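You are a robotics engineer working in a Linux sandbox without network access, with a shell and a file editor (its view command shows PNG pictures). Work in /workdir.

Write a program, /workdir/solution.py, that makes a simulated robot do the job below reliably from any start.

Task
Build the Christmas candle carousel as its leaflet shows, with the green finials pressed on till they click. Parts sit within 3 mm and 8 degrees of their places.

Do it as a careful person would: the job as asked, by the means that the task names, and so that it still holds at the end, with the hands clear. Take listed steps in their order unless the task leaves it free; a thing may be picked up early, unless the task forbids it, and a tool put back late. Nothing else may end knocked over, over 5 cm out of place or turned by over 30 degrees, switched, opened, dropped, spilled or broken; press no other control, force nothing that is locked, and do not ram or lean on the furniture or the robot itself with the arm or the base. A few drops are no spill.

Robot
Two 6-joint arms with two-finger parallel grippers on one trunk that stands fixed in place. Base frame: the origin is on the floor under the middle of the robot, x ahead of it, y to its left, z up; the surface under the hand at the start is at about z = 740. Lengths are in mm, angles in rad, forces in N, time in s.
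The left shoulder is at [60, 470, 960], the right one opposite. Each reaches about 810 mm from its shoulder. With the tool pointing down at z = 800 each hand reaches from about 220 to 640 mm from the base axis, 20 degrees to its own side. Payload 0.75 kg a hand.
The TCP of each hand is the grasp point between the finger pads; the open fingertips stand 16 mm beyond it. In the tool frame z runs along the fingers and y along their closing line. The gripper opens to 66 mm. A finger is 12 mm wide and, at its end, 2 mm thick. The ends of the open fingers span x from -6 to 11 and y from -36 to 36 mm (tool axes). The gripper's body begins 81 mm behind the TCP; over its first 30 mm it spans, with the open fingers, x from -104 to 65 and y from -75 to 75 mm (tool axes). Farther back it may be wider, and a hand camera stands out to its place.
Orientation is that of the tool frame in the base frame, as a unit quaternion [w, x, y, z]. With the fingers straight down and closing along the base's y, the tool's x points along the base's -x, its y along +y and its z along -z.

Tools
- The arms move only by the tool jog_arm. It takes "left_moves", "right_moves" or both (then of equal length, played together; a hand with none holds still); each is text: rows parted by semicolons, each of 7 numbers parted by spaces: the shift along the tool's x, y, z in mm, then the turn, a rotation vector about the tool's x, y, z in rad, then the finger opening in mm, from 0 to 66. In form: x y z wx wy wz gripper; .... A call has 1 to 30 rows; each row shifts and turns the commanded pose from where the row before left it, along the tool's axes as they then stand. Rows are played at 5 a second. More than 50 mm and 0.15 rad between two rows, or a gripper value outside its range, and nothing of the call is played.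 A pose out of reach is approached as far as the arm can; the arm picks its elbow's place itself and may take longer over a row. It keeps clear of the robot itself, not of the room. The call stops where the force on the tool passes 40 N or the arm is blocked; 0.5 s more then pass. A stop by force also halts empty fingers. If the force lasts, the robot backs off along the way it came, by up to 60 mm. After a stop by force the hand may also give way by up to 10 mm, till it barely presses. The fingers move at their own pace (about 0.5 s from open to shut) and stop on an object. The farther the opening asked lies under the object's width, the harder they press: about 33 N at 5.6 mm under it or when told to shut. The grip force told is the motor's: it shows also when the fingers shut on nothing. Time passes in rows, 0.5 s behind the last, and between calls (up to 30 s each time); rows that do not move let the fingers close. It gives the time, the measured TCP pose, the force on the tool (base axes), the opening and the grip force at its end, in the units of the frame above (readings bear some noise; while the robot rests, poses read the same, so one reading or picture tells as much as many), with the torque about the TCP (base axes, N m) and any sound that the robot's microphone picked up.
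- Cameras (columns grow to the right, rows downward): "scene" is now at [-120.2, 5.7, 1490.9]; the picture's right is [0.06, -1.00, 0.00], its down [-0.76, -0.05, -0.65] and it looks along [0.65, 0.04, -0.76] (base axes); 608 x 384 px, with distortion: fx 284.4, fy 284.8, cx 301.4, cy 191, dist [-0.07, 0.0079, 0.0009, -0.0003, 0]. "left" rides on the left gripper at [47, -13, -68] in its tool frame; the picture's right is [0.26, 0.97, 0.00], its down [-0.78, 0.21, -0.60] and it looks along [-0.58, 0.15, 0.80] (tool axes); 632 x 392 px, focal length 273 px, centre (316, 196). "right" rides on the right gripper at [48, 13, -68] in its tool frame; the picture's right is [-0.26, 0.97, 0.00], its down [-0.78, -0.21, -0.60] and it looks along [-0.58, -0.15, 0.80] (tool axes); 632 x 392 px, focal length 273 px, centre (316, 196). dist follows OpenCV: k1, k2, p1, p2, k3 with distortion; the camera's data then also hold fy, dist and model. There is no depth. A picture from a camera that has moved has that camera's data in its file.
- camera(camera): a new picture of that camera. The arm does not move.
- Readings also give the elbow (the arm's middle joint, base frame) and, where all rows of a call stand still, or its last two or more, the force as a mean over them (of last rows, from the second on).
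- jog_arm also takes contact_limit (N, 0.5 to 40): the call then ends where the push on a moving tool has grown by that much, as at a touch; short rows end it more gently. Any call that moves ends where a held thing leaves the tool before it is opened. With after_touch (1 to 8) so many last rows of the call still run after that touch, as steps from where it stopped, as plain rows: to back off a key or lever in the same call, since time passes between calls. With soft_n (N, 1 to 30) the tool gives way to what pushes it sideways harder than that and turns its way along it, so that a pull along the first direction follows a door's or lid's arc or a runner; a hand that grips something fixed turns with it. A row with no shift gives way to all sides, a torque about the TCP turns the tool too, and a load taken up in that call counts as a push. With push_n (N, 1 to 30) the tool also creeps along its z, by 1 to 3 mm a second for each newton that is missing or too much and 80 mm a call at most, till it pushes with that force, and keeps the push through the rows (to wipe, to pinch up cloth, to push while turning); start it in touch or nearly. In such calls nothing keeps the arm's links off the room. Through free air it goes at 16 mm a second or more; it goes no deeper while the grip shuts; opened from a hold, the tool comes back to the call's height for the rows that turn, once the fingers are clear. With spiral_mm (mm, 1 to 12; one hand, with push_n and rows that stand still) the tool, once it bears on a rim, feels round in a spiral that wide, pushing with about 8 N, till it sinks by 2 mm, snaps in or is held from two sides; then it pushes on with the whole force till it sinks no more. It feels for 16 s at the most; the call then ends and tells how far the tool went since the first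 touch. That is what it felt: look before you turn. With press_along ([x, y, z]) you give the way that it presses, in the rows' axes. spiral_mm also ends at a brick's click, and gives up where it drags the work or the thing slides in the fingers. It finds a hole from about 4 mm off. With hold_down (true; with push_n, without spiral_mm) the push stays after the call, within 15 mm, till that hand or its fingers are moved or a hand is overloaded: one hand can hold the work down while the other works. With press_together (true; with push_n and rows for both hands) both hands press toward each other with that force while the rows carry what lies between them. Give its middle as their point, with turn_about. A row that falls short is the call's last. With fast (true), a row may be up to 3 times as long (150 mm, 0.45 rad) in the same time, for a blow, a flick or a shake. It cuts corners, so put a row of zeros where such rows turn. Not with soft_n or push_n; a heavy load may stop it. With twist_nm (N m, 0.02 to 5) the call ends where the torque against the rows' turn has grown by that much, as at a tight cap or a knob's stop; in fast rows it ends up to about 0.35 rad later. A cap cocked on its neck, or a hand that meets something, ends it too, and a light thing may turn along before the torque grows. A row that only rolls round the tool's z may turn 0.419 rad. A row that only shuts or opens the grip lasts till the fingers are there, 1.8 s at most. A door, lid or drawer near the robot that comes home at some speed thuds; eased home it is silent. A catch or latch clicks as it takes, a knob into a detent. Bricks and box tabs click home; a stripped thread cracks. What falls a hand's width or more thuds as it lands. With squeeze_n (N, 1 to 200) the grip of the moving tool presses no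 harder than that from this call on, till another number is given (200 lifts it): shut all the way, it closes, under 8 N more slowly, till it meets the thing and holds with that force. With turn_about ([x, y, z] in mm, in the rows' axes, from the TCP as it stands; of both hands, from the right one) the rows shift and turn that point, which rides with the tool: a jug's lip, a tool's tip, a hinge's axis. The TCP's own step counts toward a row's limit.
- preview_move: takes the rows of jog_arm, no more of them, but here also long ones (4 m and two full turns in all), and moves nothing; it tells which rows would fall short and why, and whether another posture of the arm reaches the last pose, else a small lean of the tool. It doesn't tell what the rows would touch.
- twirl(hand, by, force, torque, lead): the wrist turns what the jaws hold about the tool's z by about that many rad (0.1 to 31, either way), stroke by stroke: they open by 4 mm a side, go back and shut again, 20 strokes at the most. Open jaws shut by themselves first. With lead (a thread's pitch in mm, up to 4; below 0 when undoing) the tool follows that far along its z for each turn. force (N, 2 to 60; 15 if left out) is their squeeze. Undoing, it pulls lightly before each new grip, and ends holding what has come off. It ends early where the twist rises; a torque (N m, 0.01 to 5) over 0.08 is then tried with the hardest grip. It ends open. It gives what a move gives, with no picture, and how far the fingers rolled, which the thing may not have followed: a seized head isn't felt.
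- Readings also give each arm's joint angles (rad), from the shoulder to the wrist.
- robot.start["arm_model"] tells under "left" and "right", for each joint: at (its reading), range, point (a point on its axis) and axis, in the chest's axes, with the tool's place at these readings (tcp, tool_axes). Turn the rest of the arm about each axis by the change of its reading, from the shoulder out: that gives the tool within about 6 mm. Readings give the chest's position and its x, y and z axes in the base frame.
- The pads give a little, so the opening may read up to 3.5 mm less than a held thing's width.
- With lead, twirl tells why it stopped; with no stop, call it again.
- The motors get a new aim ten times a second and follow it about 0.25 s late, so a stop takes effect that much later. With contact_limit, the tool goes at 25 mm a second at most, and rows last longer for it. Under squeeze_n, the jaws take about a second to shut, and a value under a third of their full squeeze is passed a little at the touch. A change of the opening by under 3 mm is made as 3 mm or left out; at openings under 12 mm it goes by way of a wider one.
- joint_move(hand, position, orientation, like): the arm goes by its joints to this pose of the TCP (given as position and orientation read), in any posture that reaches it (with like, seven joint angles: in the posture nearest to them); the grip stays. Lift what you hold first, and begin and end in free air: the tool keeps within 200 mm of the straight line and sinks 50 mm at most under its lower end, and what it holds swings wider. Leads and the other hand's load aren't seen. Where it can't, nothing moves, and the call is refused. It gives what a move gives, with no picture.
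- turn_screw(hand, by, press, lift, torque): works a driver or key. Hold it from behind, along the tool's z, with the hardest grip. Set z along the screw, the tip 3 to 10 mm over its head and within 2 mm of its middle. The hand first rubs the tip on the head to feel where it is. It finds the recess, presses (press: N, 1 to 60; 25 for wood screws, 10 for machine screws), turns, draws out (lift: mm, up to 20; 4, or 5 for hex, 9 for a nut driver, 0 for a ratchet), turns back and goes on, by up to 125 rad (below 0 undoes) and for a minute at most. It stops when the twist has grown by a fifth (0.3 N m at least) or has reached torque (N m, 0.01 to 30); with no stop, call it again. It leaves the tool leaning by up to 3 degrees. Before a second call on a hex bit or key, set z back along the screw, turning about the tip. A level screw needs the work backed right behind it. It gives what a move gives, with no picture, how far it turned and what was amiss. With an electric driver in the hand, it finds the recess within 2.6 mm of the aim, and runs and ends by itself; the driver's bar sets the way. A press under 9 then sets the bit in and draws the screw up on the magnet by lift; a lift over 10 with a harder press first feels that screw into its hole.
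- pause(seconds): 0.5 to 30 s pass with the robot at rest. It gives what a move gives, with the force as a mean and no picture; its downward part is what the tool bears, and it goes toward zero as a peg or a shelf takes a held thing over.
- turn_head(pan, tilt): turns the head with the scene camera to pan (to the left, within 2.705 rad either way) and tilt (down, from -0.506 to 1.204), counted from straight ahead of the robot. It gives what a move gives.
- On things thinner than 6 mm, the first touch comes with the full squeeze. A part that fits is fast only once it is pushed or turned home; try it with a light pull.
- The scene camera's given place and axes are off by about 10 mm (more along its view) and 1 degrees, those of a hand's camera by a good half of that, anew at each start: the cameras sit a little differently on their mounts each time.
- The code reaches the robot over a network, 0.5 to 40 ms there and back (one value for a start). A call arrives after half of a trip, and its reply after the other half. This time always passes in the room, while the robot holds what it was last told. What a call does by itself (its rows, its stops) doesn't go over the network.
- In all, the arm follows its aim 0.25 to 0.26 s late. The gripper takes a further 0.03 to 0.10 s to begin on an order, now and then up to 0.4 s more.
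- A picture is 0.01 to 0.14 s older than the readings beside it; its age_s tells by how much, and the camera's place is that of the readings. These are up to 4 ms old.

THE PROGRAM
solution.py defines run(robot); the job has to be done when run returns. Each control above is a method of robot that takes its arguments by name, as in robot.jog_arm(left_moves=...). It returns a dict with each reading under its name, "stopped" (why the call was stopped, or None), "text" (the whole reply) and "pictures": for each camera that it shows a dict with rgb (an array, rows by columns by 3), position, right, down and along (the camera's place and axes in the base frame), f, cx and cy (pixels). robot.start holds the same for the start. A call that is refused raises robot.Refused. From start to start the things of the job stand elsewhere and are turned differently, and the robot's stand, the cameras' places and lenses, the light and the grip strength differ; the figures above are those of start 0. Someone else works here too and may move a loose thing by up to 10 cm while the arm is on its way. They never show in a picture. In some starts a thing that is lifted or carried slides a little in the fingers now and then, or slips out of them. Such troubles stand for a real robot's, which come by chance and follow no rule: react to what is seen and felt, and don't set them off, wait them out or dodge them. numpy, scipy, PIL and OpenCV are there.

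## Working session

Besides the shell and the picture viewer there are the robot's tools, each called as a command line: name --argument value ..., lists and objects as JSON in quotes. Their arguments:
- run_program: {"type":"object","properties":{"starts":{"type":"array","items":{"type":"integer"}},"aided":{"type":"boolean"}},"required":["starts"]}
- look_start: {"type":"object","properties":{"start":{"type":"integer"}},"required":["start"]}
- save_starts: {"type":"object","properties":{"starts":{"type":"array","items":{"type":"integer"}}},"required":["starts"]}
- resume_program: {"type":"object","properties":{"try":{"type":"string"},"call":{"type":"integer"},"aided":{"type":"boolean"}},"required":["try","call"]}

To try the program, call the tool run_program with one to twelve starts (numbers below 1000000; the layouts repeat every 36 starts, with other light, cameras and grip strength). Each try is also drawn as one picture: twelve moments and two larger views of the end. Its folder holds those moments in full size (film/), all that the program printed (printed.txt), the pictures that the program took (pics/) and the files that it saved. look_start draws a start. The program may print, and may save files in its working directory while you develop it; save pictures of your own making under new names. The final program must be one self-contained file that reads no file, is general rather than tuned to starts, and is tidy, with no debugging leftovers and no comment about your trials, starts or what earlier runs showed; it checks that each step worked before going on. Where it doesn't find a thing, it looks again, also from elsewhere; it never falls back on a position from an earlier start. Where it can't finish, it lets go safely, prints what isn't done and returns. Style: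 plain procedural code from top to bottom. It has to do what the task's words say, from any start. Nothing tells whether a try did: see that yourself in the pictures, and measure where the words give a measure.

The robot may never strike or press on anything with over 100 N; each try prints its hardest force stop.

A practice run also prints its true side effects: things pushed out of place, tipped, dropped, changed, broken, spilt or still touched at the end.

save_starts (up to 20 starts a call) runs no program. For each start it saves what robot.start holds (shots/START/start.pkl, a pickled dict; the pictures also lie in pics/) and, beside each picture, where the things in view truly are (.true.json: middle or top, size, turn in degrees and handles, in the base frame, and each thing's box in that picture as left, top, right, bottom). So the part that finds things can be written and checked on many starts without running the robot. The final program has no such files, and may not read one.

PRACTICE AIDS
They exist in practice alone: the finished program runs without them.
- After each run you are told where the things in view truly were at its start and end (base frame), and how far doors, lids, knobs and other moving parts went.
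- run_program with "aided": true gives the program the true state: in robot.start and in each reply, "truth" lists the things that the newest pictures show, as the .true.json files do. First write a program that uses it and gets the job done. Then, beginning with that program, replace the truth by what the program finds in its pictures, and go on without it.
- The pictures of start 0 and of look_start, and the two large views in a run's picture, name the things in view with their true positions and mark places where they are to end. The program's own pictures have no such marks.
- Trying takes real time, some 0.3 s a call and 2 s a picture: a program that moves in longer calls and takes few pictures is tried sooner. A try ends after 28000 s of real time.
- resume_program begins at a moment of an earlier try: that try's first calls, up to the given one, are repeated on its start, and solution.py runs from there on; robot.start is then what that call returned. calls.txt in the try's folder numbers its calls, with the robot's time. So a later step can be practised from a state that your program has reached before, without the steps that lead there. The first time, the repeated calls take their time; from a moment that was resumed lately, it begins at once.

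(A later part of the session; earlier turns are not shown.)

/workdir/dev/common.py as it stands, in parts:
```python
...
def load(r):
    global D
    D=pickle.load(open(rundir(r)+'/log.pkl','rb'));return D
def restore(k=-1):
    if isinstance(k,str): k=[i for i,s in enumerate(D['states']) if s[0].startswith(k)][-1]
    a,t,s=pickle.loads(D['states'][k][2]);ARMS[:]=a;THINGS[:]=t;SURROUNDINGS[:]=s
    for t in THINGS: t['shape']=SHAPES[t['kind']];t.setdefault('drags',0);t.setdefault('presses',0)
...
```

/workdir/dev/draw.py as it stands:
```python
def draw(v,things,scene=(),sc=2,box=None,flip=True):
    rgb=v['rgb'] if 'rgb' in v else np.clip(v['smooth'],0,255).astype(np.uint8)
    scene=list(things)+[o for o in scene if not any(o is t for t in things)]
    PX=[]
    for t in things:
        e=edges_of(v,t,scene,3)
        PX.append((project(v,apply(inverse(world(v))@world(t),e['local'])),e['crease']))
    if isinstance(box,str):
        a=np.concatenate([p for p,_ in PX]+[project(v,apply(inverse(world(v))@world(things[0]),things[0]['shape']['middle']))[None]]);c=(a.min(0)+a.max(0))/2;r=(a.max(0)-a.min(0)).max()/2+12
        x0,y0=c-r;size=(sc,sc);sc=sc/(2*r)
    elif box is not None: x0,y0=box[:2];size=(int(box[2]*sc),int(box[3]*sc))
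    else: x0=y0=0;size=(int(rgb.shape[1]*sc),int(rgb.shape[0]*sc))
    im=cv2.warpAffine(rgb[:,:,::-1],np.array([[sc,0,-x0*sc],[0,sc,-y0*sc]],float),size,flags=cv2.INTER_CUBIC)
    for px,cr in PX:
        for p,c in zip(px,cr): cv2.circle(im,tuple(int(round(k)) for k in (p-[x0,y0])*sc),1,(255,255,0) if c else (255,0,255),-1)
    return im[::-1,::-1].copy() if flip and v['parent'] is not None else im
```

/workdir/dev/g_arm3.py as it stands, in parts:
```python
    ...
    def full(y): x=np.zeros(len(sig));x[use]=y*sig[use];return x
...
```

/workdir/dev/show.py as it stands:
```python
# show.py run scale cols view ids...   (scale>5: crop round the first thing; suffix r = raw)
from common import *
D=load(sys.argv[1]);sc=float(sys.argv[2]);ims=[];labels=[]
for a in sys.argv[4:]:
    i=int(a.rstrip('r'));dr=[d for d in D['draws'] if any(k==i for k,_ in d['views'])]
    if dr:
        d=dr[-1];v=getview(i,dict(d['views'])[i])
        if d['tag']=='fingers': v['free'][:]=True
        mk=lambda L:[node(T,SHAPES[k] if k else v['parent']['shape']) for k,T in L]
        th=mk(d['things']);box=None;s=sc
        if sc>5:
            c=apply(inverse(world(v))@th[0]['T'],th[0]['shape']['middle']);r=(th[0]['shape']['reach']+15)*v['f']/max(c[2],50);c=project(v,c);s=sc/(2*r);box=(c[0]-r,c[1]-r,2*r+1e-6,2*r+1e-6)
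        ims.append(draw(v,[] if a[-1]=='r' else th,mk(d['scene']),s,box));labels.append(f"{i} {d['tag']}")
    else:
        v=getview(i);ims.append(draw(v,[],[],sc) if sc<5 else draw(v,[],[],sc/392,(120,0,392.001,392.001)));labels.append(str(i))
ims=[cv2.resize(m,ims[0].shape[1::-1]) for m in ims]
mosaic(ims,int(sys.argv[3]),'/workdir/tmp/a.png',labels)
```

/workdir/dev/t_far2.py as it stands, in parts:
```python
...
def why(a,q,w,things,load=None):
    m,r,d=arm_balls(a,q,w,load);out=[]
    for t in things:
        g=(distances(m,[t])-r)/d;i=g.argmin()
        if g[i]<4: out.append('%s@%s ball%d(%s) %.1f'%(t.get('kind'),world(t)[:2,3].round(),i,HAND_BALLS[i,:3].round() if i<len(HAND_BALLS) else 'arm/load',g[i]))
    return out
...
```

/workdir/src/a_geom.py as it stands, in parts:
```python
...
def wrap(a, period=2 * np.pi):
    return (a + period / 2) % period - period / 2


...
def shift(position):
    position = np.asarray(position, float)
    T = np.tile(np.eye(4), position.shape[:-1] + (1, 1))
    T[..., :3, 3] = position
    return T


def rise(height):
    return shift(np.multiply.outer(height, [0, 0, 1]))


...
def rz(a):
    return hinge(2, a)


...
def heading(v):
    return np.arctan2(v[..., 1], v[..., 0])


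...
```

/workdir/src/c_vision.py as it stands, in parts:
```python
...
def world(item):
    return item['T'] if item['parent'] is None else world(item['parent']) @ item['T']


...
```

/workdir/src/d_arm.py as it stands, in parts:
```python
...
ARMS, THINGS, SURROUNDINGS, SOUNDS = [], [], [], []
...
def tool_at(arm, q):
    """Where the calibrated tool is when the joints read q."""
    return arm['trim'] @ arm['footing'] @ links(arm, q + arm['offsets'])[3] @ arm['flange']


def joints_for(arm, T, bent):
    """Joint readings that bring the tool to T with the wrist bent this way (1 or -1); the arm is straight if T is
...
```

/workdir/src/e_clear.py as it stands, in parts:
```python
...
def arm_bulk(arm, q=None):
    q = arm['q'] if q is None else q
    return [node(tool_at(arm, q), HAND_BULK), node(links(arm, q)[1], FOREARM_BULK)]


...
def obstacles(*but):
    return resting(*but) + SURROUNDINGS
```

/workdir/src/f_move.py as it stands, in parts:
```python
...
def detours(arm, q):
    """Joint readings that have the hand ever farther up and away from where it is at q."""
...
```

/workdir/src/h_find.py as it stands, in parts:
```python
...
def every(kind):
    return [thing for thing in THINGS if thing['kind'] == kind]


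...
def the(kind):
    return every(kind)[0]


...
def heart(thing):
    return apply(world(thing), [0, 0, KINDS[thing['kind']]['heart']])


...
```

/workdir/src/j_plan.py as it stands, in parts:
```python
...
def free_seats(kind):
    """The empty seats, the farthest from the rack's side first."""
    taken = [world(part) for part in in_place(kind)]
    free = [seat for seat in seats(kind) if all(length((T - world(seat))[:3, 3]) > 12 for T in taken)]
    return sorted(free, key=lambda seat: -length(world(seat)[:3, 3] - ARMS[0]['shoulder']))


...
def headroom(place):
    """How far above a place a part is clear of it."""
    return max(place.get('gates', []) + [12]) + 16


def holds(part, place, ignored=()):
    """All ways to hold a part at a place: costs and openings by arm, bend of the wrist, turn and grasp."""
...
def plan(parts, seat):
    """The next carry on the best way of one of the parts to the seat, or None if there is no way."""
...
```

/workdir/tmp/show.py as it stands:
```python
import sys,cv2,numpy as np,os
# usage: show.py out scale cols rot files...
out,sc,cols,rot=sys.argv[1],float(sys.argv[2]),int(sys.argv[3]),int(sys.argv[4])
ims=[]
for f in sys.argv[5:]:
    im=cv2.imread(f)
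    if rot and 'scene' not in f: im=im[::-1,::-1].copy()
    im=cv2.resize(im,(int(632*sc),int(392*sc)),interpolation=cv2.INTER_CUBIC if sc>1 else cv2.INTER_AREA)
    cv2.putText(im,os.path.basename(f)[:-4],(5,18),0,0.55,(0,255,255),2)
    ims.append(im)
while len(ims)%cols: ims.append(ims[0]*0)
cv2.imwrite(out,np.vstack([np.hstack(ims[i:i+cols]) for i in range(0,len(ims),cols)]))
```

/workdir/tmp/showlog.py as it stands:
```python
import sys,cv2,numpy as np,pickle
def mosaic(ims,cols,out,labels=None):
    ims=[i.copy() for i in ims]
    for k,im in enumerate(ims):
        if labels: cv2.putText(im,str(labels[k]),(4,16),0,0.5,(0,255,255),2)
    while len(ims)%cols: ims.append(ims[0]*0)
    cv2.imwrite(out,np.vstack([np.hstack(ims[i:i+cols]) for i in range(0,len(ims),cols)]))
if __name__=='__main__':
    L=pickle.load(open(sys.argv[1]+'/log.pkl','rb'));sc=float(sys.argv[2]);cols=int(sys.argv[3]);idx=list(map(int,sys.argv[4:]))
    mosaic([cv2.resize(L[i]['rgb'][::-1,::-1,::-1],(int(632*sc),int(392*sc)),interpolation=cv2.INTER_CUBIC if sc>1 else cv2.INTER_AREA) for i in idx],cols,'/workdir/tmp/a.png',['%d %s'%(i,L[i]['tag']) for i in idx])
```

```bash
cd /workdir && cat src/b_shapes.py | sed -n 1,94p
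```

```text
# ---------------------------------------------------------------- shapes of the things

UNKNOWN, WOOD, YELLOW, RED, GREEN, PALE, BLACK, CREAM = range(8)
TABLE_TOP, BOARD = 740.0, 18.0


def make_shape(lathes=(), blocks=(), bulk=()):
    """A shape of upright turned pieces and eight-cornered blocks. A piece is (x, y, profile); its profile runs
    upward on the outside in rows (radius, height), with a colour where a new one begins. The bulk is what the hands
    keep clear of: upright rounded boxes (x, y, half length, half width, radius, bottom, top)."""
    cones, rims, lines, solids = [], [], [], []
    corners = [(x + s * (a + r), y + s * (b + r), z) for x, y, a, b, r, *ends in bulk for s, z in zip((-1, 1), ends)]
    for x, y, profile in lathes:
        paint, last = UNKNOWN, None
        for low, high in zip(profile, profile[1:]):
            (r0, z0), (r1, z1) = low[:2], high[:2]
            paint = low[2] if len(low) > 2 else paint
            facing = unit([z1 - z0, r0 - r1])
            cones.append((x, y, r0, z0, r1, z1 if abs(z1 - z0) > 0.02 else z0 + 0.02, paint))
            if last is not None:
                rims.append((x, y, r0, z0, *last, *facing, len(low) > 2 or last @ facing < 0.6))
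            last = facing
            corners += [(x - r1, y - r1, z1), (x + r1, y + r1, z1)]
    for points, paint in blocks:
        lines += [np.r_[points[i], points[i + step]] for i in range(8) for step in (1, 2, 4) if not i & step]
        corners += list(points)
        solids.append((ConvexHull(points).equations, paint))
    low, high = np.min(corners, 0), np.max(corners, 0)
    return dict(cones=np.reshape(cones, (-1, 7)), rims=np.reshape(rims, (-1, 9)), lines=np.reshape(lines, (-1, 6)),
                blocks=solids, bulk=np.reshape(bulk, (-1, 7)), middle=(low + high) / 2, reach=length(high - low) / 2)


def posts(places, radius, bottom, top):
    return [(x, y, 0, 0, radius, bottom, top) for x, y in places]


def slab(half_x, half_y, bottom, top, colour=None):
    """A box; one without a colour is only a space to keep out of."""
    blocks = [] if colour is None else [(grid((-half_x, half_x), (-half_y, half_y), (bottom, top)), colour)]
    return make_shape(blocks=blocks, bulk=[(0, 0, half_x, half_y, 0, bottom, top)])


def turned(profile, stages, lathes=(), blocks=(), bulk=()):
    """A shape round one turned piece, whose bulk is given in stages (radius, bottom, top)."""
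    return make_shape([(0, 0, profile), *lathes], blocks, [(0, 0, 0, 0, *stage) for stage in stages] + list(bulk))


def collars(places, outer, inner, top, colour):
    return [(x, y, [(0, 18.3, colour), (outer, 18.3), (outer, top), (inner, top), (inner, 18.3)]) for x, y in places]


SOCKETS, CUPS, PEGS = ring(73.5, 4, np.pi / 4), ring(89, 4), ring(31, 3)
BLADE = np.array([(r, s * half, z) for r, half in ((12, 3.2), (74, 15)) for s in (-1, 1) for z in (-0.6, 0.6)])

SHAPES = dict(
    base=turned([(0, 0, GREEN), (103.6, 0), (104.6, 2), (104.6, 9.5), (101.7, 10.5, WOOD), (101.7, 17.3), (100.7, 18.3),
                 (0, 18.3)], [(104.6, 0, 10.5), (101.7, 10.5, 18.3), (13.8, 18, 31)],
                collars([(0, 0)], 13.75, 4.2, 31.1, YELLOW) + collars(SOCKETS, 11.4, 5.25, 31.1, WOOD)
                + collars(CUPS, 10.2, 8.25, 31.5, YELLOW),
                bulk=posts(SOCKETS, 11.4, 18, 31) + posts(CUPS, 10.2, 18, 31.5)),
    rack=slab(107, 107, 0, BOARD, WOOD),
    board=slab(149.5, 139, 0, BOARD, WOOD),
    leaflet=make_shape(blocks=[(grid((0, 1), (-215, 215), (0, 304)), PALE)], bulk=[(25, 0, 25, 215, 10, 0, 314)]),
    platform=turned([(0, -18, YELLOW), (2, -18), (3.5, -16.5), (3.5, -5.9, PALE), (46, -5.9), (46, 0), (6.85, 0, WOOD),
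                     (6.85, 77), (5.85, 78), (2.75, 78, YELLOW), (2.75, 150), (1.75, 151), (0, 151)],
                    [(46, -6, 0), (7, 0, 78), (3, 78, 151)],
                    [(x, y, [(0, 0, WOOD), (2.75, 0), (2.75, 8.4), (1.75, 9.4), (0, 9.4)]) for x, y in PEGS],
                    bulk=posts(PEGS, 3, 0, 9.4)),
    singer=turned([(0, 0, RED), (9.5, 0), (8.6, 26), (6.5, 28.8, PALE), (7.6, 29.2), (7.6, 32), (4.6, 32.6, WOOD),
                   (6.3, 35.2), (6.3, 37.7), (5, 41.3, BLACK), (7.4, 41.3), (7.4, 42.8), (5.3, 42.8), (5.8, 50),
                   (0, 50)], [(9.5, 0, 28), (7.6, 28, 50)]),
    pillar=turned([(0, 0, WOOD), (3, 0), (4.5, 1.5), (4.5, 11), (9.1, 11), (9.1, 18.3), (6.3, 23.5), (7.95, 32),
                   (7.7, 39), (6, 56), (5.9, 67.4), (8.3, 73.8), (8.5, 99.3), (7, 103.5), (9, 108), (9, 111.5),
                   (3.9, 111.5), (3.9, 127.5), (2.4, 129), (0, 129)], [(4.5, 0, 11), (9, 11, 111.5), (4, 111.5, 129)]),
    cross=turned([(0, 0, RED), (12.5, 0), (12.5, 21.7), (4, 21.7), (4, 0)], [(12.5, 0, 22)],
                 [(x, y, [(0, 0, RED), (11, 0), (11, 7.5), (4.5, 7.5), (4.5, 0)]) for x, y in ring(73.5, 4)],
                 [(apply(rz(a), grid((8, 66), (-7, 7), (0, 7))), RED) for a in around(4)],
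                 posts(ring(73.5, 4), 11, 0, 7.5) + [(0, 0, 70, 7, 0, 0, 7), (0, 0, 7, 70, 0, 0, 7)]),
    finial=turned([(0, 0, GREEN), (8.5, 0), (8.1, 11), (5.6, 14), (7, 17.5), (4.9, 22), (0, 24)],
                  [(8.5, 0, 12), (7, 12, 24)]),
    candle=turned([(0, 0, CREAM), (5.5, 0), (7, 1.6), (7, 65.3), (3.1, 72.8), (0, 73)], [(7, 0, 68), (4, 68, 75)]),
    rotor=turned([(0, 0, RED), (12.9, 0), (12.9, 14.9), (9, 17.2), (8.8, 31), (5.4, 34.7), (0, 37)],
                 [(75, 0, 14.5), (9, 14.5, 37)],
                 blocks=[(apply(rise(7.2) @ rz(a) @ rx(0.455), BLADE), WOOD) for a in around(8)]))

PAD_X, FINGERTIP = 2.5, 16.0


def finger_shape(width):
    """The two wedges of the fingers at this opening, in the tool's axes."""
    sections = (((4.8, 0, FINGERTIP), (20, 5.1, -30)), ((4.8, 1.65, FINGERTIP), (15.3, 24, -30)))
    wedge = np.array([((PAD_X if z > 0 else 0.5) + s * half, width / 2 + y, z)
                      for s in (-1, 1) for face in sections for half, y, z in face])
    return make_shape(blocks=[(wedge * [1, side, 1], BLACK) for side in (-1, 1)])
```

```bash
cd /workdir/dev && export OMP_NUM_THREADS=1 && cat > t_x.py <<'EOF'
from common import *
import common
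img=np.full((900,1100,3),255,np.uint8)
def P(x,y): return (int(800-y*1.6),int(450-x*1.6))
rows=[]
for r in ['25_%d'%s for s in range(100,112)]+['26_%d'%s for s in range(112,124)]:
    D=load(r)
    try: restore('found')
    except: continue
    b=the('base')['T'][:3,3];rk=the('rack')['T']
    print(r,b[:2].round(),round(np.degrees(wrap(heading(the('base')['T'][:3,0]),np.pi/2))),(rk[:2,3]-b[:2]).round(),(the('leaflet')['T'][:2,3]-b[:2]).round(),(the('board')['T'][:2,3]-b[:2]).round())
    for t in THINGS:
        if t['kind'] in('singer','finial','candle','pillar'):
            T=world(t);h=heart(t)-b;c=dict(singer=(0,0,255),finial=(0,160,0),candle=(180,180,180),pillar=(0,140,200))[t['kind']]
            L=dict(singer=25,finial=12).get(t['kind'],0);d=T[:2,2]*L
            cv2.circle(img,P(*(h[:2]-d)),4,c,-1);cv2.line(img,P(*(h[:2]-d)),P(*(h[:2]+d)),c,2)
    cv2.rectangle(img,P(*(rk[:2,3]-b[:2]-107)),P(*(rk[:2,3]-b[:2]+107)),(150,150,150),1)
cv2.circle(img,P(0,0),int(104*1.6),(0,0,0),1)
cv2.imwrite('/workdir/tmp/a.png',img[100:850])
EOF
python3 t_x.py
```

```text
25_100 [437.   7.] 0 [-29. 245.] [167. -10.] [ -30. -297.]
25_101 [533.   5.] -1 [-27. 245.] [207. -31.] [ -28. -304.]
25_102 [484. -37.] 0 [-31. 245.] [154.  21.] [ -49. -301.]
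25_103 [482.   9.] 0 [-30. 245.] [190. -89.] [ -37. -317.]
25_104 [489.  11.] 0 [-25. 233.] [213. -40.] [ -33. -288.]
25_105 [533.  66.] 0 [-32. 245.] [194.  -4.] [ -32. -276.]
25_106 [539.   9.] 0 [-29. 245.] [172.   6.] [ -52. -292.]
25_107 [485.  56.] 0 [-55. 247.] [185. -78.] [ -41. -291.]
25_108 [480. 114.] 0 [-10. 240.] [165.   9.] [ -32. -312.]
25_109 [482. 112.] 0 [-32. 245.] [188.  12.] [ -32. -299.]
25_110 [531.  59.] 0 [ -4. 236.] [140.   1.] [ -57. -292.]
25_111 [488.   9.] 0 [-25. 236.] [189.   1.] [ -27. -306.]
26_112 [536. -37.] 0 [-31. 245.] [137. -55.] [ -55. -300.]
26_113 [439.  13.] 0 [-32. 245.] [197.   0.] [ -20. -293.]
26_114 [488. 113.] 1 [-64. 242.] [222. -31.] [ -33. -298.]
26_115 [491. -37.] 1 [ -8. 248.] [197. -54.] [ -27. -296.]
26_116 [533.  11.] 0 [-31. 245.] [163.  22.] [ -31. -285.]
26_117 [433. 111.] 0 [-65. 241.] [154.  12.] [ -41. -290.]
26_118 [536.   8.] 0 [-30. 245.] [203. -65.] [ -48. -298.]
26_119 [486.   8.] 0 [-11. 245.] [217. -73.] [ -25. -313.]
26_120 [430. 109.] 0 [-29. 245.] [214. -60.] [ -23. -309.]
26_121 [533. -48.] -1 [ -1. 238.] [185.  18.] [ -31. -295.]
26_122 [429.  11.] 0 [-31. 246.] [173. -41.] [ -23. -318.]
26_123 [540. -46.] 0 [-54. 233.] [202. -42.] [ -20. -306.]
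```

View /workdir/tmp/a.png

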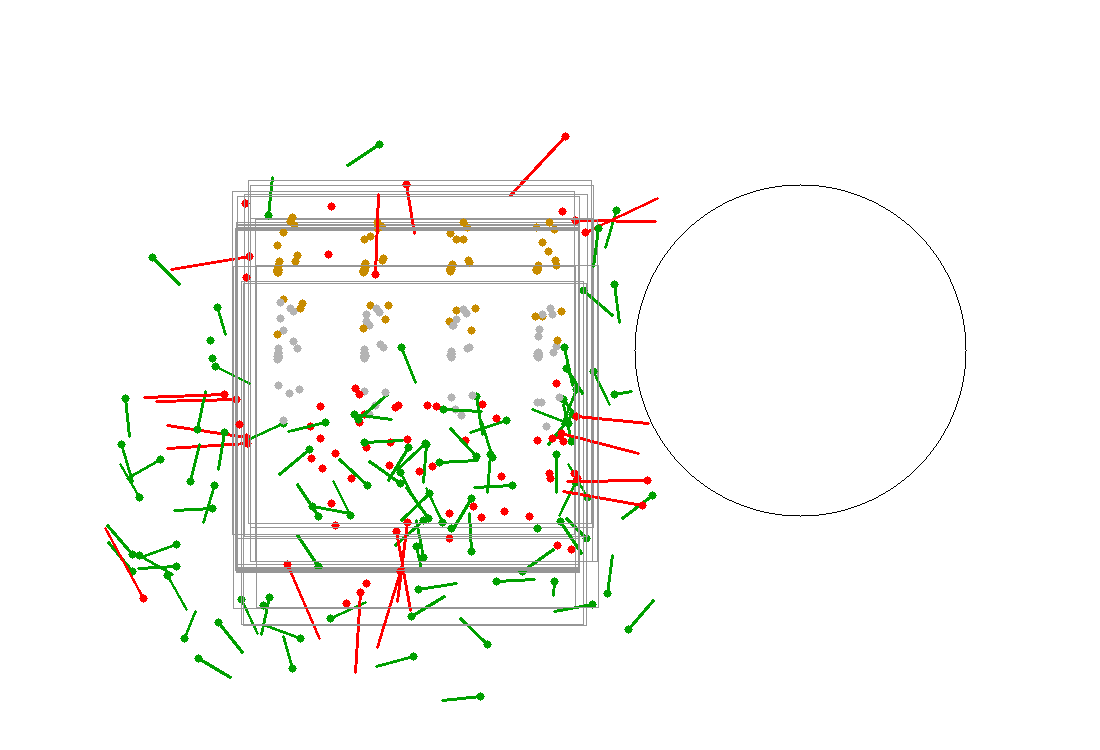

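```bash
cd /workdir && X='settle\|approach\|down\|press\|inspect' W=200 ./lg 26_121 'plan candle' | head -40; X='settle\|approach\|down\|press\|inspect' W=200 ./lg 26_123 'plan candle' | head -24
```

```text
[c779 v204] plan candle total [2.73 2.62 2.64 2.66] direct [inf inf inf inf] pick [0.1 0.09 0.08 0.08] seat [inf 0.16]
[c779 v204] hold candle left at [559. 163. 745.] lean 0 grasp 14 alpha 45 bent 1 open 30.00 cost 0.46
[c779 v204] hold candle left at [421. -88. 759.] lean 0 grasp 14 alpha 45 bent 1 open 30.00 cost 0.40
[c792 v206] gripped 12.30 14 [42.19 -0.52 48.1]
[c800 v208] measure candle 0 0.95 base 0.89 shift [-0.3 -0.17 0.54 0.01 -0.01 0.] off [-1.94 0. 27.24 0. -0.01 0.] F [-9.7 21.6 3.3]
[c803 v210] measure candle 0 0.88 base 0.89 shift [0.04 -0.06 0.12 -0. -0. 0.] off [-1.02 0.49 16.15 0.01 0. 0.] F [-8.1 17.2 3.6]
[c806 v212] measure candle 0 0.91 base 0.87 shift [0.42 -0.2 0.12 -0. -0.01 0.] off [-0.58 0.52 3.46 0. -0. 0.] F [-3. 5.8 4.5]
[c811 v214] measure candle 0 0.91 base 0.90 shift [-0.46 0.49 -0.38 -0. 0. 0.] off [-0.46 0.49 -0.38 -0. 0. -0.] F [9.7 -21.9 -6.1]
[c811 v214] RESULT candle True 0.88 [-0.46 0.49 -0.38 -0. 0. -0.]
[c811 v214] SAVE s15
[c811 v214] plan candle total [inf 0.25 inf inf] direct [inf 0.25 inf inf] pick [0.08 0.09 0.08 0.09] seat [inf 0.16]
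[c811 v214] hold candle right at [420. -87. 759.] lean 0 grasp 11 alpha 23 bent 1 open 30.00 cost 0.09
[c811 v214] hold candle right at [539. -130. 759.] lean 0 grasp 11 alpha 23 bent 1 open 30.00 cost 0.16
[c826 v216] gripped 12.60 14 [24.84 -0.89 60.74]
[c834 v218] measure candle 1 0.92 base 0.89 shift [-1.01 0.09 -2.24 -0. -0. -0.] off [-1.07 -0.02 25.37 0. -0. -0.] F [-17.6 -9.8 1.7]
[c837 v220] measure candle 0 0.92 base 0.89 shift [0.11 0.2 -0.31 0.01 -0. -0.] off [-0.06 -0.01 16.68 0.01 -0. -0.] F [-12.1 -7.4 2.2]
[c840 v222] measure candle 0 0.88 base 0.86 shift [-0.29 -0.76 -0.06 -0.02 0.01 0.] off [0.22 -0.65 4.99 -0.02 0. 0.] F [6. 3. 4.6]
[c845 v224] measure candle 0 0.94 base 0.88 shift [0.32 -0.24 0.19 -0. -0. -0.] off [0.32 -0.24 0.19 -0. -0. -0.] F [-2.2 -1. -7.3]
[c845 v224] RESULT candle True 0.91 [0.32 -0.24 0.19 -0. -0. -0.]
[c845 v224] SAVE s16
[c845 v224] plan candle total [3.47 3.32 3.26] direct [3.47 3.32 3.26] pick [0.08 0.08 0.08] seat [2.25 inf]
[c845 v224] hold candle left at [559. 270. 745.] lean 0 grasp 17 alpha 68 bent -1 open 30.00 cost 1.01
[c845 v224] hold candle left at [581. -11. 759.] lean 0 grasp 17 alpha 68 bent 1 open 19.00 cost 2.25
[c860 v226] gripped 12.60 14 [58.15 -0.03 30.11]
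[c861 v226] route room left 0.30 [6.32 0.5]
[c861 v226] route room left 0.30 [6.32 0.5]
[c861 v226] route room left 0.30 [6.32 0.5]
[c861 v226] route room left 0.30 [6.32 0.5]
[c861 v226] TROUBLE there is no free way for the left arm
[c861 v226] SAVE s17
[c862 v226] hold candle left at [463. 31. 759.] lean 0 grasp 0 alpha 68 bent -1 open 30.00 cost 0.39
[c868 v228] measure candle 1 0.96 base 0.90 shift [-1.1 -0.88 0.53 0. 0.04 0.] off [-3.51 -0.3 27.15 0.01 0.04 -0.] F [-8.7 9.5 4.4]
[c871 v230] measure candle 0 0.97 base 0.89 shift [0.02 0.02 -0.03 0. -0. -0.] off [0.14 -0.2 18.09 0. -0. 0.] F [0.2 -1.5 5.2]
[c874 v232] measure candle 0 0.98 base 0.90 shift [-0.03 0.1 0.01 0. -0. 0.] off [-0.4 0.38 5.45 0. 0. -0.] F [-7.6 6.1 7.6]
[c879 v234] measure candle 0 0.96 base 0.92 shift [-0.24 0.26 -0.75 -0. -0.01 -0.] off [-0.24 0.26 -0.75 -0. -0.01 -0.] F [9.4 -10.1 -9.6]
[c879 v234] RESULT candle True 0.89 [-0.24 0.26 -0.75 -0. -0.01 -0.]
[c889 v236] track base [(0.9), (0.9)] [500.78 -49.75 756.49] by [-0.42 -0.57 -0.4]
[c889 v236] plan candle total [4.63 4.07 3.93] direct [4.63 4.07 3.93] pick [0.08 0.08 0.08] seat [2.95 inf]
[c889 v236] hold candle left at [462. 31. 758.] lean 1 grasp 0 alpha 60 bent 1 open 30.00 cost 0.98
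[c889 v236] hold candle left at [581. -11. 759.] lean 0 grasp 0 alpha 60 bent 1 open 19.00 cost 2.95
[c818 v221] plan candle total [2.39 2.41 2.42 2.48] direct [inf inf inf inf] pick [0.1 0.09 0.1 0.1] seat [inf 0.16]
[c818 v221] hold candle left at [510. 105. 744.] lean 0 grasp 13 alpha 37 bent 1 open 30.00 cost 0.34
[c818 v221] hold candle left at [424. -79. 759.] lean 0 grasp 13 alpha 37 bent 1 open 30.00 cost 0.30
[c828 v223] gripped 12.60 14 [36.42 0.34 51.7]
[c836 v225] measure candle 0 0.89 base 0.85 shift [0.92 -0.4 0.03 0.01 -0. 0.] off [-0.87 0.04 29.19 0.01 -0. -0.] F [-9.6 21. 1.8]
[c839 v227] measure candle 0 0.87 base 0.85 shift [-0.08 -0.09 -0.04 -0. 0. 0.] off [-0.23 -0.5 16.65 0. 0. -0.] F [1.6 -5.7 3.8]
[c842 v229] measure candle 0 0.92 base 0.85 shift [-0.09 -0.09 0.12 -0. -0. 0.] off [-0.38 -0.4 4.23 -0. -0. 0.] F [2.3 -5.5 3.]
[c847 v231] measure candle 0 0.91 base 0.87 shift [-0.11 0.08 -0.34 -0. -0. -0.] off [-0.11 0.08 -0.34 -0. -0. -0.] F [9.2 -21.6 -5.2]
[c847 v231] RESULT candle True 0.88 [-0.11 0.08 -0.34 -0. -0. -0.]
[c847 v231] SAVE s16
[c847 v231] plan candle total [0.25 inf inf inf] direct [0.25 inf inf inf] pick [0.09 0.09 0.1 0.1] seat [inf 0.16]
[c847 v231] hold candle right at [424. -79. 759.] lean 0 grasp 11 alpha 22 bent 1 open 30.00 cost 0.09
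[c847 v231] hold candle right at [540. -126. 759.] lean 0 grasp 11 alpha 22 bent 1 open 30.00 cost 0.16
[c863 v233] gripped 12.60 14 [24.74 -0.68 62.2]
[c871 v235] measure candle 0 0.88 base 0.86 shift [0.1 0.69 0.55 -0. -0. -0.] off [0.6 0.18 26.55 -0. -0. 0.] F [4.1 2.1 4.1]
[c874 v237] measure candle 0 0.87 base 0.86 shift [-0.06 -0.11 0.25 0. -0.01 -0.] off [-0.74 0.24 16.68 0.01 -0. 0.] F [-3.3 -1.7 3.2]
[c877 v239] measure candle 0 0.92 base 0.86 shift [0.09 -0.39 0.23 -0. -0. 0.] off [-0.7 0.05 4.05 -0.01 0.01 0.] F [-8.4 -6.1 3.3]
[c882 v241] measure candle 0 0.90 base 0.85 shift [0.18 0.28 0.18 0.01 -0. 0.] off [0.18 0.28 0.18 0.01 -0. -0.] F [-1.1 1.2 -7.8]
[c882 v241] RESULT candle True 0.87 [0.18 0.28 0.18 0.01 -0. -0.]
[c882 v241] SAVE s17
[c882 v241] plan candle total [3.78 3.85 3.83] direct [3.78 3.85 3.83] pick [0.09 0.1 0.1] seat [3.13 inf]
[c882 v241] hold candle left at [512. 159. 745.] lean 0 grasp 16 alpha 60 bent 1 open 30.00 cost 0.65
[c882 v241] hold candle left at [587. -10. 759.] lean 0 grasp 16 alpha 60 bent 1 open 19.00 cost 3.13
[c894 v243] gripped 12.80 14 [50.84 -0.36 35.79]
```

```bash
cd /workdir/dev && export OMP_NUM_THREADS=1 && cat > t_x.py <<'EOF'
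from common import *
from t_far2 import why
D=load('26_121');restore('s16')
parts=[p for p in every('candle') if not p['seated']];seat=free_seats('candle')[0]
arm,take,put=plan(parts,seat)
print(put['tool'].round(2),put['opening'])
goal=joints_for(arm,rise(headroom(seat))@put['tool'],put['bent']);print(goal,why(arm,goal,19,obstacles(take['place'])))
print(arm['trim'].round(3))
restore('s17');arm=ARMS[0];print(arm['trim'].round(3),arm['width'],arm['q'])
goal=joints_for(arm,rise(headroom(seat))@put['tool'],put['bent']);print(goal)
print(why(arm,goal,arm['width'],obstacles()+arm_bulk(ARMS[1]),arm['held']))
for q in detours(arm,goal): print(q,tool_at(arm,q)[:3,3],why(arm,q,arm['width'],obstacles()+arm_bulk(ARMS[1]),arm['held']))
EOF
python3 t_x.py
```

```text
[[ -0.07   0.98   0.17 580.15]
 [  0.38   0.18  -0.91  -5.1 ]
 [ -0.92   0.    -0.38 821.7 ]
 [  0.     0.     0.     1.  ]] 19.0
[-0.54  1.08  0.91 -1.39  0.79  1.79] ['pillar@[525.  20.] ball54([  2. -13. -35.]) 3.4', 'candle@[559. 108.] ball82([ 57.   0. -82.]) -5.2', 'cross@[500. -49.] ball58([-13. -13. -52.]) 3.0']
[[1. 0. 0. 0.]
 [0. 1. 0. 0.]
 [0. 0. 1. 0.]
 [0. 0. 0. 1.]]
[[1. 0. 0. 0.]
 [0. 1. 0. 0.]
 [0. 0. 1. 0.]
 [0. 0. 0. 1.]] 12.6 [-0.3   0.56  2.1   0.34 -0.7  -0.11]
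[-0.54  1.08  0.91 -1.39  0.79  1.79]
['candle@[559. 108.] ball82([ 57.   0. -82.]) -5.2']
[-0.54  1.08  0.91 -1.39  0.79  1.79] [580.15  -5.1  849.9 ] ['candle@[559. 108.] ball82([ 57.   0. -82.]) -5.2']
[-0.54  0.93  0.94 -1.39  0.79  1.79] [582.9   -6.53 938.58] []
[-0.54  0.97  0.91 -1.29  0.82  1.65] [580.15  -5.1  909.9 ] []
[-0.54  0.89  0.83 -1.14  0.87  1.44] [580.15  -5.1  979.9 ] []
[-0.54  0.73  0.99 -1.39  0.79  1.79] [ 571.31    0.77 1054.94] []
[-0.43  0.77  1.26 -1.4   0.88  1.88] [566.65  67.54 920.59] []
[-0.42  0.82  1.3  -1.48  0.89  2.  ] [564.96  76.62 884.42] []
[-0.51  0.78  1.41 -1.58  0.81  2.08] [528.46  42.11 879.9 ] ['pillar@[525.  20.] ball4([ 4. -1. 15.]) -1.0', 'finial@[525.  20.] ball16([-2. -2. 10.]) 1.1', 'cross@[500. -49.] ball16([-2. -2. 10.]) -2.1']
[-0.54  0.48  1.06 -1.39  0.79  1.79] [ 533.45   23.97 1192.44] []
```

```bash
cd /workdir/dev && export OMP_NUM_THREADS=1 && cat > t_x.py <<'EOF'
from common import *
from t_far2 import why
D=load('26_121');restore('s16')
parts=[p for p in every('candle') if not p['seated']];seat=free_seats('candle')[0]
parts.sort(key=lambda p:heart(p)[1]);THINGS[:]=[t for t in THINGS if t is not parts[0]]
b=the('base');z=b['T'][2,3];print(b['T'][:2,3],np.degrees(heading(b['T'][:3,0])))
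lf=the('leaflet')
for lx in (718,675):
 lf['T'][0,3]=lx
 for y in (-52,-42,-30):
  for x in (495,503,511):
    row=[]
    for a in (18,21,24,27):
        b['T']=shift([x,y,z])@rz(np.radians(a));row.append(holds(parts[1],seat)['least'].min())
    print(lx,x,y,np.round(row,1))
EOF
time python3 t_x.py; for s in 112 116 118 121 123; do ../lg 26_$s | grep "base off"; done;  for s in 101 105 106 110; do ../lg 25_$s | grep "base off"; done
```

```text
[501.05 -49.67] 25.509108454171727
718 495 -52 [inf inf 2.3 1.7]
718 503 -52 [inf inf 2.9 2.2]
718 511 -52 [inf inf inf 2.3]
718 495 -42 [inf 2.4 2.2 1.5]
718 503 -42 [inf inf 2.3 2.2]
718 511 -42 [inf inf inf 2.2]
718 495 -30 [inf 2.3 1.7 1.4]
718 503 -30 [inf 2.9 2.2 1.5]
718 511 -30 [inf inf 2.3 2.2]
675 495 -52 [inf inf 2.3 1.7]
675 503 -52 [inf inf 2.9 2.2]
675 511 -52 [inf inf inf 2.3]
675 495 -42 [inf 2.4 2.2 1.5]
675 503 -42 [inf inf 2.3 2.2]
675 511 -42 [inf inf inf 2.2]
675 495 -30 [inf 2.3 1.7 1.4]
675 503 -30 [inf 2.9 2.2 1.5]
675 511 -30 [inf inf 2.3 2.2]
[c141 v36] base off [32.89 -14.64 0. 0. -0. -0.42]
[c168 v40] base off [-4.56 1.14 -0.13 0. -0. -0.07]
[c141 v37] base off [32.89 -14.64 -0. -0. 0. -0.42]
[c163 v41] base off [-0.9 1.91 0.28 0. -0. -0.03]
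[c136 v36] base off [34.71 -9.56 0. 0. 0. -0.42]
[c161 v40] base off [-6.33 1.71 -0.52 -0. 0. -0.1]
[c186 v44] base off [-1.93 0.8 -0.1 -0. 0. 0.02]
[c140 v36] base off [34.83 -9.11 0. 0. -0. -0.42]
[c166 v40] base off [4.04 1.56 0.36 -0. 0. 0.04]
[c162 v43] base off [32.95 -14.49 -0. -0. -0. -0.42]
[c185 v47] base off [1.45 0.17 0.15 -0. 0. -0.01]
[c122 v36] base off [33.07 -14.23 0. 0. 0. -0.42]
[c146 v40] base off [-8.27 1.68 -0.15 -0. 0. -0.09]
[c169 v44] base off [-1.29 1.47 -0.16 -0. -0. 0.]
[c129 v37] base off [34.71 -9.56 -0. -0. 0. -0.41]
[c149 v41] base off [-8.93 0.47 -0.49 -0. 0. -0.09]
[c175 v45] base off [-1.03 0.64 -0.06 -0. -0. 0.02]
[c120 v36] base off [32.93 -14.55 -0. -0. 0. -0.42]
[c144 v40] base off [-9.4 0.05 0.1 -0. 0. -0.12]
[c170 v44] base off [-2.42 0.5 -0.16 -0. -0. 0.03]
[c121 v36] base off [32.89 -14.64 -0. 0. 0. -0.42]
[c145 v40] base off [-2.72 0.41 -0.02 -0. -0. -0.04]
real	0m5.976s
user	0m5.807s
sys	0m0.168s
```

```bash
cd /workdir && for p in "26_118 base is not" "26_120 base is not" "26_114 pillar is not" "26_115 did not get" "26_120 singer is not" "26_122 does not sit"; do set -- $p; r=$1; shift; echo "== $p"; f=$(ls -d runs/0${r%_*}_*start${r#*_})/log.txt; grep -B7 -m1 "$*" $f | sed 's/np.float64//g;s/  */ /g' | cut -c1-200; done
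```

```text
== 26_118 base is not
[c783 v211] settle [-0.55 0.18 -1.61]
[c785 v212] approach finial 0.76 [ 0.05 0.24 0.24 -0.01 -0.01 0. ]
[c786 v212] settle [ 1.69 -1.54 0.8 ]
[c787 v212] settle [ 0.77 -0.27 0.99]
[c788 v212] gripped 15.40 16.60 [-4.86 1.12 11.84]
[c791 v212] REFUSED left it found no way there; nothing moved [-0.49 0.53 1.7 -2. 0.98 -0.68]
[c798 v214] in hand 0.59 0.59 [-1.79 0.38 0.53 0.03 0.13 -0. ]
[c798 v214] TROUBLE the base is not where it was
== 26_120 base is not
[c890 v218] approach finial 0.83 [-0.13 -0.01 -0.33 -0. -0. 0. ]
[c891 v218] settle [-0.18 1.43 -0.5 ]
[c892 v218] settle [-0.48 0.34 0.29]
[c894 v219] approach finial 0.80 [-0.17 0.04 -0.46 -0.01 0.01 -0. ]
[c895 v219] settle [-0.28 0.98 -0.77]
[c896 v219] gripped 15.90 16.60 [10.85 -0.28 13.74]
[c899 v219] REFUSED left it found no way there; nothing moved [-0.26 0.66 1.17 -1.31 1.98 1.9 ]
[c907 v221] TROUBLE the base is not where it was
== 26_114 pillar is not
[c484 v127] measure pillar 0 0.87 base 0.88 shift [-0.14 -0.15 -0.35 -0. 0. -0. ] off [-0.14 -0.15 -0.35 -0. 0. -0. ] F [10.4 -7. -3.5]
[c484 v127] RESULT pillar True 0.88 [-0.14 -0.15 -0.35 -0. 0. -0. ]
[c484 v127] SAVE s7
[c484 v127] plan pillar total [0.21] direct [0.21] pick [0.1] seat [0.1 0.21]
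[c484 v127] hold pillar left at [494. 265. 744.] lean 0 grasp 11 alpha 23 bent 1 open 32.80 cost 0.11
[c484 v127] hold pillar left at [385. 139. 760.] lean 0 grasp 11 alpha 22 bent 1 open 32.80 cost 0.10
[c493 v128] approach pillar 0.17 [-0.66 -0.1 0.01 0.04 -0.01 0. ]
[c494 v128] TROUBLE the pillar is not where it was
== 26_115 did not get
[c332 v87] approach singer 0.82 [ 0.43 0.31 0.17 0. -0.01 0. ]
[c333 v87] settle [ 1.45 -2.27 0.7 ]
[c334 v87] settle [ 0.34 -0.17 0.4 ]
[c336 v88] approach singer 0.78 [ 0.95 0.45 0.32 0.01 -0.02 -0. ]
[c337 v88] settle [ 1.49 -2.41 0.64]
[c338 v88] settle [0.59 1.19 1.17]
[c339 v88] settle [-1.53 2.49 -3.16]
[c340 v88] TROUBLE the fingers did not get round the singer
== 26_120 singer is not
[c336 v80] RESULT singer True 0.84 [ 1.68 -0.78 0.05 -0. -0.04 0. ]
[c336 v80] SAVE s3
[c336 v80] plan singer total [11.92 3.72] direct [ inf 3.72] pick [2.84 1.2 ] seat [0.44 3.14]
[c336 v80] hold singer left at [291. 216. 748.] lean 89 grasp 43 alpha 60 bent 1 open 22.80 cost 2.11
[c336 v80] hold singer left at [420. 122. 778.] lean 0 grasp 43 alpha 60 bent -1 open 26.80 cost 1.61
[c339 v80] route room left 0.85 [9.8 5.71]
[c344 v81] approach singer 0.00 [-0.01 0.09 0.17 -0. 0. 0. ]
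[c345 v81] TROUBLE the singer is not where it was
== 26_122 does not sit
[c1001 v273] gripped 16.50 17.80 [ 9.37 -1.06 34.52]
[c1008 v275] measure rotor 0 0.75 base 0.89 shift [ 1.09 0.26 0.1 -0. 0.01 -0. ] off [ 0.47 -0.42 29.84 0. 0.01 -0.01] F [-14.2 -18.8 -6.8]
[c1011 v277] measure rotor 0 0.79 base 0.89 shift [ 0.04 -0.06 -0.05 -0. -0. -0. ] off [-0.52 -0.41 21.22 -0. -0. -0.01] F [16. 20.7 4.1]
[c1014 v279] measure rotor 0 0.80 base 0.87 shift [-0.02 0.02 -0.02 0. 0. -0. ] off [ 0.3 -0.07 5.47 -0. -0. 0. ] F [4.7 4.1 4.8]
[c1015 v279] down [0.92 0.33 2.06] [-7.4 -9.1 3.1]
[c1019 v281] measure rotor 1 0.83 base 0.88 shift [-0.6 0.68 2.67 -0. -0. -0. ] off [-0.6 0.68 2.67 -0. -0. -0. ] F [-1.7 -0.2 -7.8]
[c1019 v281] RESULT rotor False 0.84 [-0.6 0.68 2.67 -0. -0. -0. ]
[c1019 v281] TROUBLE the rotor does not sit right
```

```bash
cd /workdir/dev && export OMP_NUM_THREADS=1 && python3 show.py 26_118 0.8 2 213 214 && cp ../tmp/a.png ../tmp/b1.png && python3 show.py 26_120 0.8 2 220 221 && cp ../tmp/a.png ../tmp/b2.png && python3 show.py 26_122 0.8 2 280 281 && python3 -c "
import cv2,numpy as np
cv2.imwrite('../tmp/a.png',np.vstack([cv2.imread('../tmp/%s.png'%n) for n in ('b1','b2','a')]))"; cd ..; ./lg 26_122 'rotor does not' | tail -22; ./lg 26_114 'pillar is not' | grep -v inspect | head -12;  ./lg 26_120 'singer is not' | grep -v inspect | head -12; grep -h "RESULT rotor" runs/026*/log.txt
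```

```text
[c1071 v297] SAVE s22
[c1080 v299] track base [(0.87), (0.87)] [405.72 -16.11 756.86] by [0.29 0.56 0.19]
[c1080 v299] inspect pillar 0.84
[c1080 v299] inspect pillar 0.78
[c1080 v299] inspect pillar 0.64
[c1080 v299] inspect pillar 0.87
[c1080 v299] inspect candle 0.81
[c1080 v299] inspect candle 0.91
[c1080 v299] inspect candle 0.75
[c1080 v299] inspect platform 0.81
[c1080 v299] inspect singer 0.88
[c1080 v299] inspect singer 0.88
[c1080 v299] inspect singer 0.74
[c1080 v299] inspect cross 0.84
[c1080 v299] inspect finial 0.74
[c1080 v299] inspect finial 0.54
[c1080 v299] inspect finial 0.74
[c1080 v299] inspect finial 0.72
[c1080 v299] inspect candle 0.39
[c1080 v299] inspect rotor 0.62
[c1080 v299] END calls 1080 robot s 1318.60 real 2214.27 cpu 170.20
[c1080 v299] SAVE end
[c494 v128] TROUBLE the pillar is not where it was
[c494 v128] SAVE s8
[c501 v130] track base [(0.86), (0.86)] [453.64 114.02 756.68] by [-0.43 -0.14 -0.15]
[c508 v132] track pillar [(0.18), (0.32)] [491.62 262.08 829.28] by [0. 0. 0.]
[c508 v132] examine pillar [478. 271.75 830.19] 12.09 0.74 moved [-13.63 9.67 0.9]
[c508 v132] plan pillar total [0.28] direct [0.28] pick [0.18] seat [0.1 0.21]
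[c508 v132] hold pillar left at [493. 262. 747.] lean 12 grasp 10 alpha 15 bent 1 open 32.80 cost 0.18
[c508 v132] hold pillar left at [385. 139. 760.] lean 0 grasp 10 alpha 15 bent 1 open 32.80 cost 0.10
[c514 v133] approach pillar 0.76 [-0.24 -0.83 -0.26 -0.01 0. -0.]
[c519 v134] approach pillar 0.80 [-0.32 -1.79 -0.41 -0.02 0.01 -0.]
[c522 v134] gripped 15.70 16.80 [24.3 -0.42 88.99]
[c529 v136] measure pillar 1 0.79 base 0.90 shift [-0.38 -1.83 -0.09 -0.02 0. -0.] off [-0.77 -0.37 27.47 -0.01 0.01 0.] F [-6.8 8.2 2.]
[c345 v81] TROUBLE the singer is not where it was
[c345 v81] SAVE s4
[c345 v81] route room left 0.84 [6.76 9.8]
[c347 v81] REFUSED left it found no way there; nothing moved [0. -1.36 2.15 -0. 1.6 -0.]
[c357 v83] track base [(0.89), (0.89)] [391.77 108.29 757.17] by [-0.05 0.27 0.26]
[c364 v85] track singer [(0.03), (0.02)] [291.33 201.83 748.07] by [0. 0. 0.]
[c364 v85] examine singer [291.33 201.83 748.07] 89.03 0 moved [0. 0. 0.]
[c364 v85] spot singer [268. 101. 748.] 90.00 0.84
[c373 v87] track singer [(0.83), (0.83)] [268.19 101.83 747.93] by [0.02 1.42 0.4]
[c373 v87] examine singer [268.19 101.83 747.92] 89.91 0.83 moved [0.05 1.09 0.34]
[c373 v87] plan singer total [11.67 10.04] direct [inf inf] pick [2.84 1.7] seat [0.44 3.14]
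[c373 v87] hold singer right at [282. 103. 748.] lean 90 grasp 23 alpha 90 bent 1 open 26.80 cost 2.89
[c1004 v260] RESULT rotor True 0.81 [ 0.13 -0.18  2.35  0.   -0.   -0.  ]
[c978 v261] RESULT rotor True 0.79 [ 0.08 -0.22  2.68  0.    0.   -0.  ]
[c960 v273] RESULT rotor True 0.76 [0.01 0.71 2.28 0.   0.   0.03]
[c953 v249] RESULT rotor True 0.78 [-0.8   0.92  2.39 -0.   -0.01  0.  ]
[c1165 v314] RESULT rotor True 0.80 [-0.18  0.71  2.29 -0.    0.    0.  ]
[c929 v258] RESULT rotor True 0.77 [ 0.03 -0.01  2.23 -0.   -0.    0.  ]
[c1256 v311] RESULT rotor True 0.79 [ 0.19  0.08  2.33  0.   -0.   -0.01]
[c1019 v281] RESULT rotor False 0.84 [-0.6   0.68  2.67 -0.   -0.   -0.  ]
[c1071 v297] RESULT rotor True 0.85 [-0.03 -0.21  2.54 -0.   -0.   -0.  ]
[c1020 v283] RESULT rotor True 0.78 [-0.03  0.4   2.52 -0.    0.    0.01]
```

View /workdir/tmp/a.png

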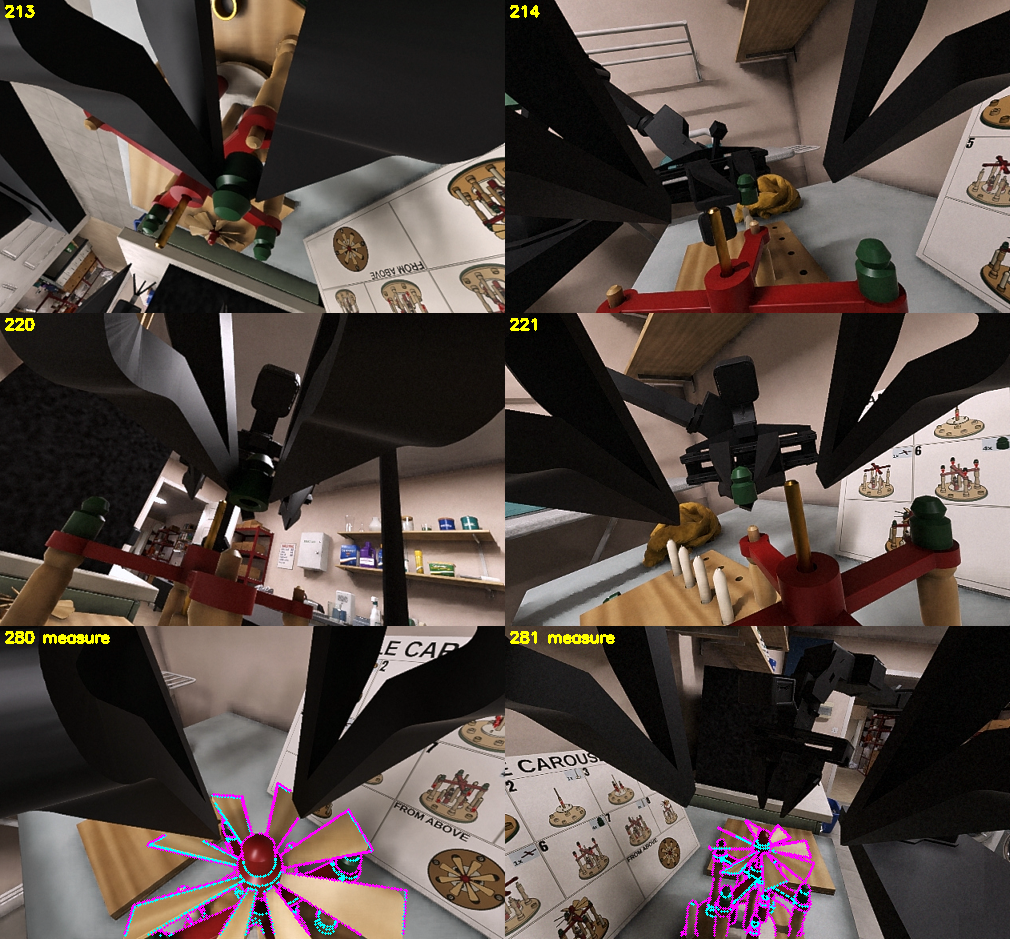

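```bash
cd /workdir && python3 - <<'EOF'
import json,glob
for f in sorted(glob.glob('shots/0/pics/*.true.json'))[:3]:
    d=json.load(open(f));print(f,[k for k in d]);
    for k,v in d.items():
        if k!='things': print(k,str(v)[:1500])
    for t in d['things']:
        if 'rotor' in t['name'] or 'base' in t['name'] or 'platform' in t['name']: print(str(t)[:600])
EOF
sed -n 1,140p src/c_vision.py | grep -n "share" ; grep -n "share" src/*.py
```

```text
shots/0/pics/000_left.true.json ['time_s', 'things']
time_s 0.0
{'name': 'carousel platform', 'centre': [552.0, -131.0, 831.0], 'size': [92.0, 92.0, 169.0], 'yaw': -95.0, 'tilt': 0, 'foot_top_z': [747.0, 916.0]}
{'name': 'wooden rotor', 'centre': [471.0, -308.0, 777.0], 'size': [148.0, 148.0, 37.0], 'yaw': -90.0, 'tilt': 1, 'foot_top_z': [756.0, 798.0]}
shots/0/pics/000_right.true.json ['time_s', 'things']
time_s 0.0
{'name': 'carousel platform', 'centre': [552.0, -131.0, 831.0], 'size': [92.0, 92.0, 169.0], 'yaw': -95.0, 'tilt': 0, 'foot_top_z': [747.0, 916.0], 'box': [233, 224, 294, 369]}
{'name': 'wooden rotor', 'centre': [471.0, -308.0, 777.0], 'size': [148.0, 148.0, 37.0], 'yaw': -90.0, 'tilt': 1, 'foot_top_z': [756.0, 798.0], 'box': [49, 191, 165, 268]}
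shots/0/pics/000_scene.true.json ['time_s', 'things']
time_s 0.0
{'name': 'carousel platform', 'centre': [552.0, -131.0, 831.0], 'size': [92.0, 92.0, 169.0], 'yaw': -95.0, 'tilt': 0, 'foot_top_z': [747.0, 916.0], 'box': [340, 157, 367, 191]}
{'name': 'wooden rotor', 'centre': [471.0, -308.0, 777.0], 'size': [148.0, 148.0, 37.0], 'yaw': -90.0, 'tilt': 1, 'foot_top_z': [756.0, 798.0], 'box': [386, 181, 427, 218]}
76:        share = (eye[2] + t * d[:, 2] - z0[j]) / (z1 - z0)[j]
77:        t = np.where((square > 0) & (share >= 0) & (share <= 1) & (t > 0), t, np.inf).min(0)
124:    run, share = spread(np.round(np.linalg.norm(span, axis=1) / spacing).astype(int))
125:    points, tangents = lines[run, :3] + span[run] * share[:, None], unit(span[run])
126:    run, share = spread(np.round(2 * np.pi * shape['rims'][:, 2] / spacing).astype(int))
128:    c, s = np.cos(2 * np.pi * share), np.sin(2 * np.pi * share)
src/c_vision.py:76:        share = (eye[2] + t * d[:, 2] - z0[j]) / (z1 - z0)[j]
src/c_vision.py:77:        t = np.where((square > 0) & (share >= 0) & (share <= 1) & (t > 0), t, np.inf).min(0)
src/c_vision.py:124:    run, share = spread(np.round(np.linalg.norm(span, axis=1) / spacing).astype(int))
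src/c_vision.py:125:    points, tangents = lines[run, :3] + span[run] * share[:, None], unit(span[run])
src/c_vision.py:126:    run, share = spread(np.round(2 * np.pi * shape['rims'][:, 2] / spacing).astype(int))
src/c_vision.py:128:    c, s = np.cos(2 * np.pi * share), np.sin(2 * np.pi * share)
src/c_vision.py:195:    the edges of the things lie on those in the views. Notes in each thing which share of
src/c_vision.py:215:                thing.update(edge_count=0, edge_hits=0.0, share=0.0)
src/c_vision.py:239:                thing['share'] = thing['edge_hits'] / thing['edge_count']
src/d_arm.py:79:    """How far each joint's command lies off its reading under the arm's weight, and the friction's share to
src/f_move.py:83:    shares = np.arange(1, count + 1) / count
src/f_move.py:84:    poses = np.array([start @ twist(step * share) for share in 1.5 * shares - 0.5 * shares ** 2])
src/i_calibrate.py:34:    dbg('mount', arm['name'], between(arm['mount'], view['T']) * [1, 1, 1, 1e3, 1e3, 1e3], tool['share'])
src/i_calibrate.py:36:    if tool['share'] > 0.3:
src/i_calibrate.py:38:    return tool['share'] > 0.3
src/i_calibrate.py:48:    dbg(base['share'] < 0.65 and ('fix', arm['name'], base['share'], between(tool_at(arm, arm['q']), tool['T'])))
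src/i_calibrate.py:50:    if base['share'] > 0.55:
src/k_skills.py:125:        if held and attempt == 0 and part['share'] < 0.6:
src/k_skills.py:129:    if place['parent'] is not None and the('base')['share'] < 0.5:
src/k_skills.py:132:    dbg('measure', part['kind'], attempt, part['share'], 'base', the('base')['share'], 'shift', between(first, part['T']), 'off', offset(part, place), 'F', arms[0]['force'])
src/z_main.py:153:            if the('base')['share'] < 0.5:
```

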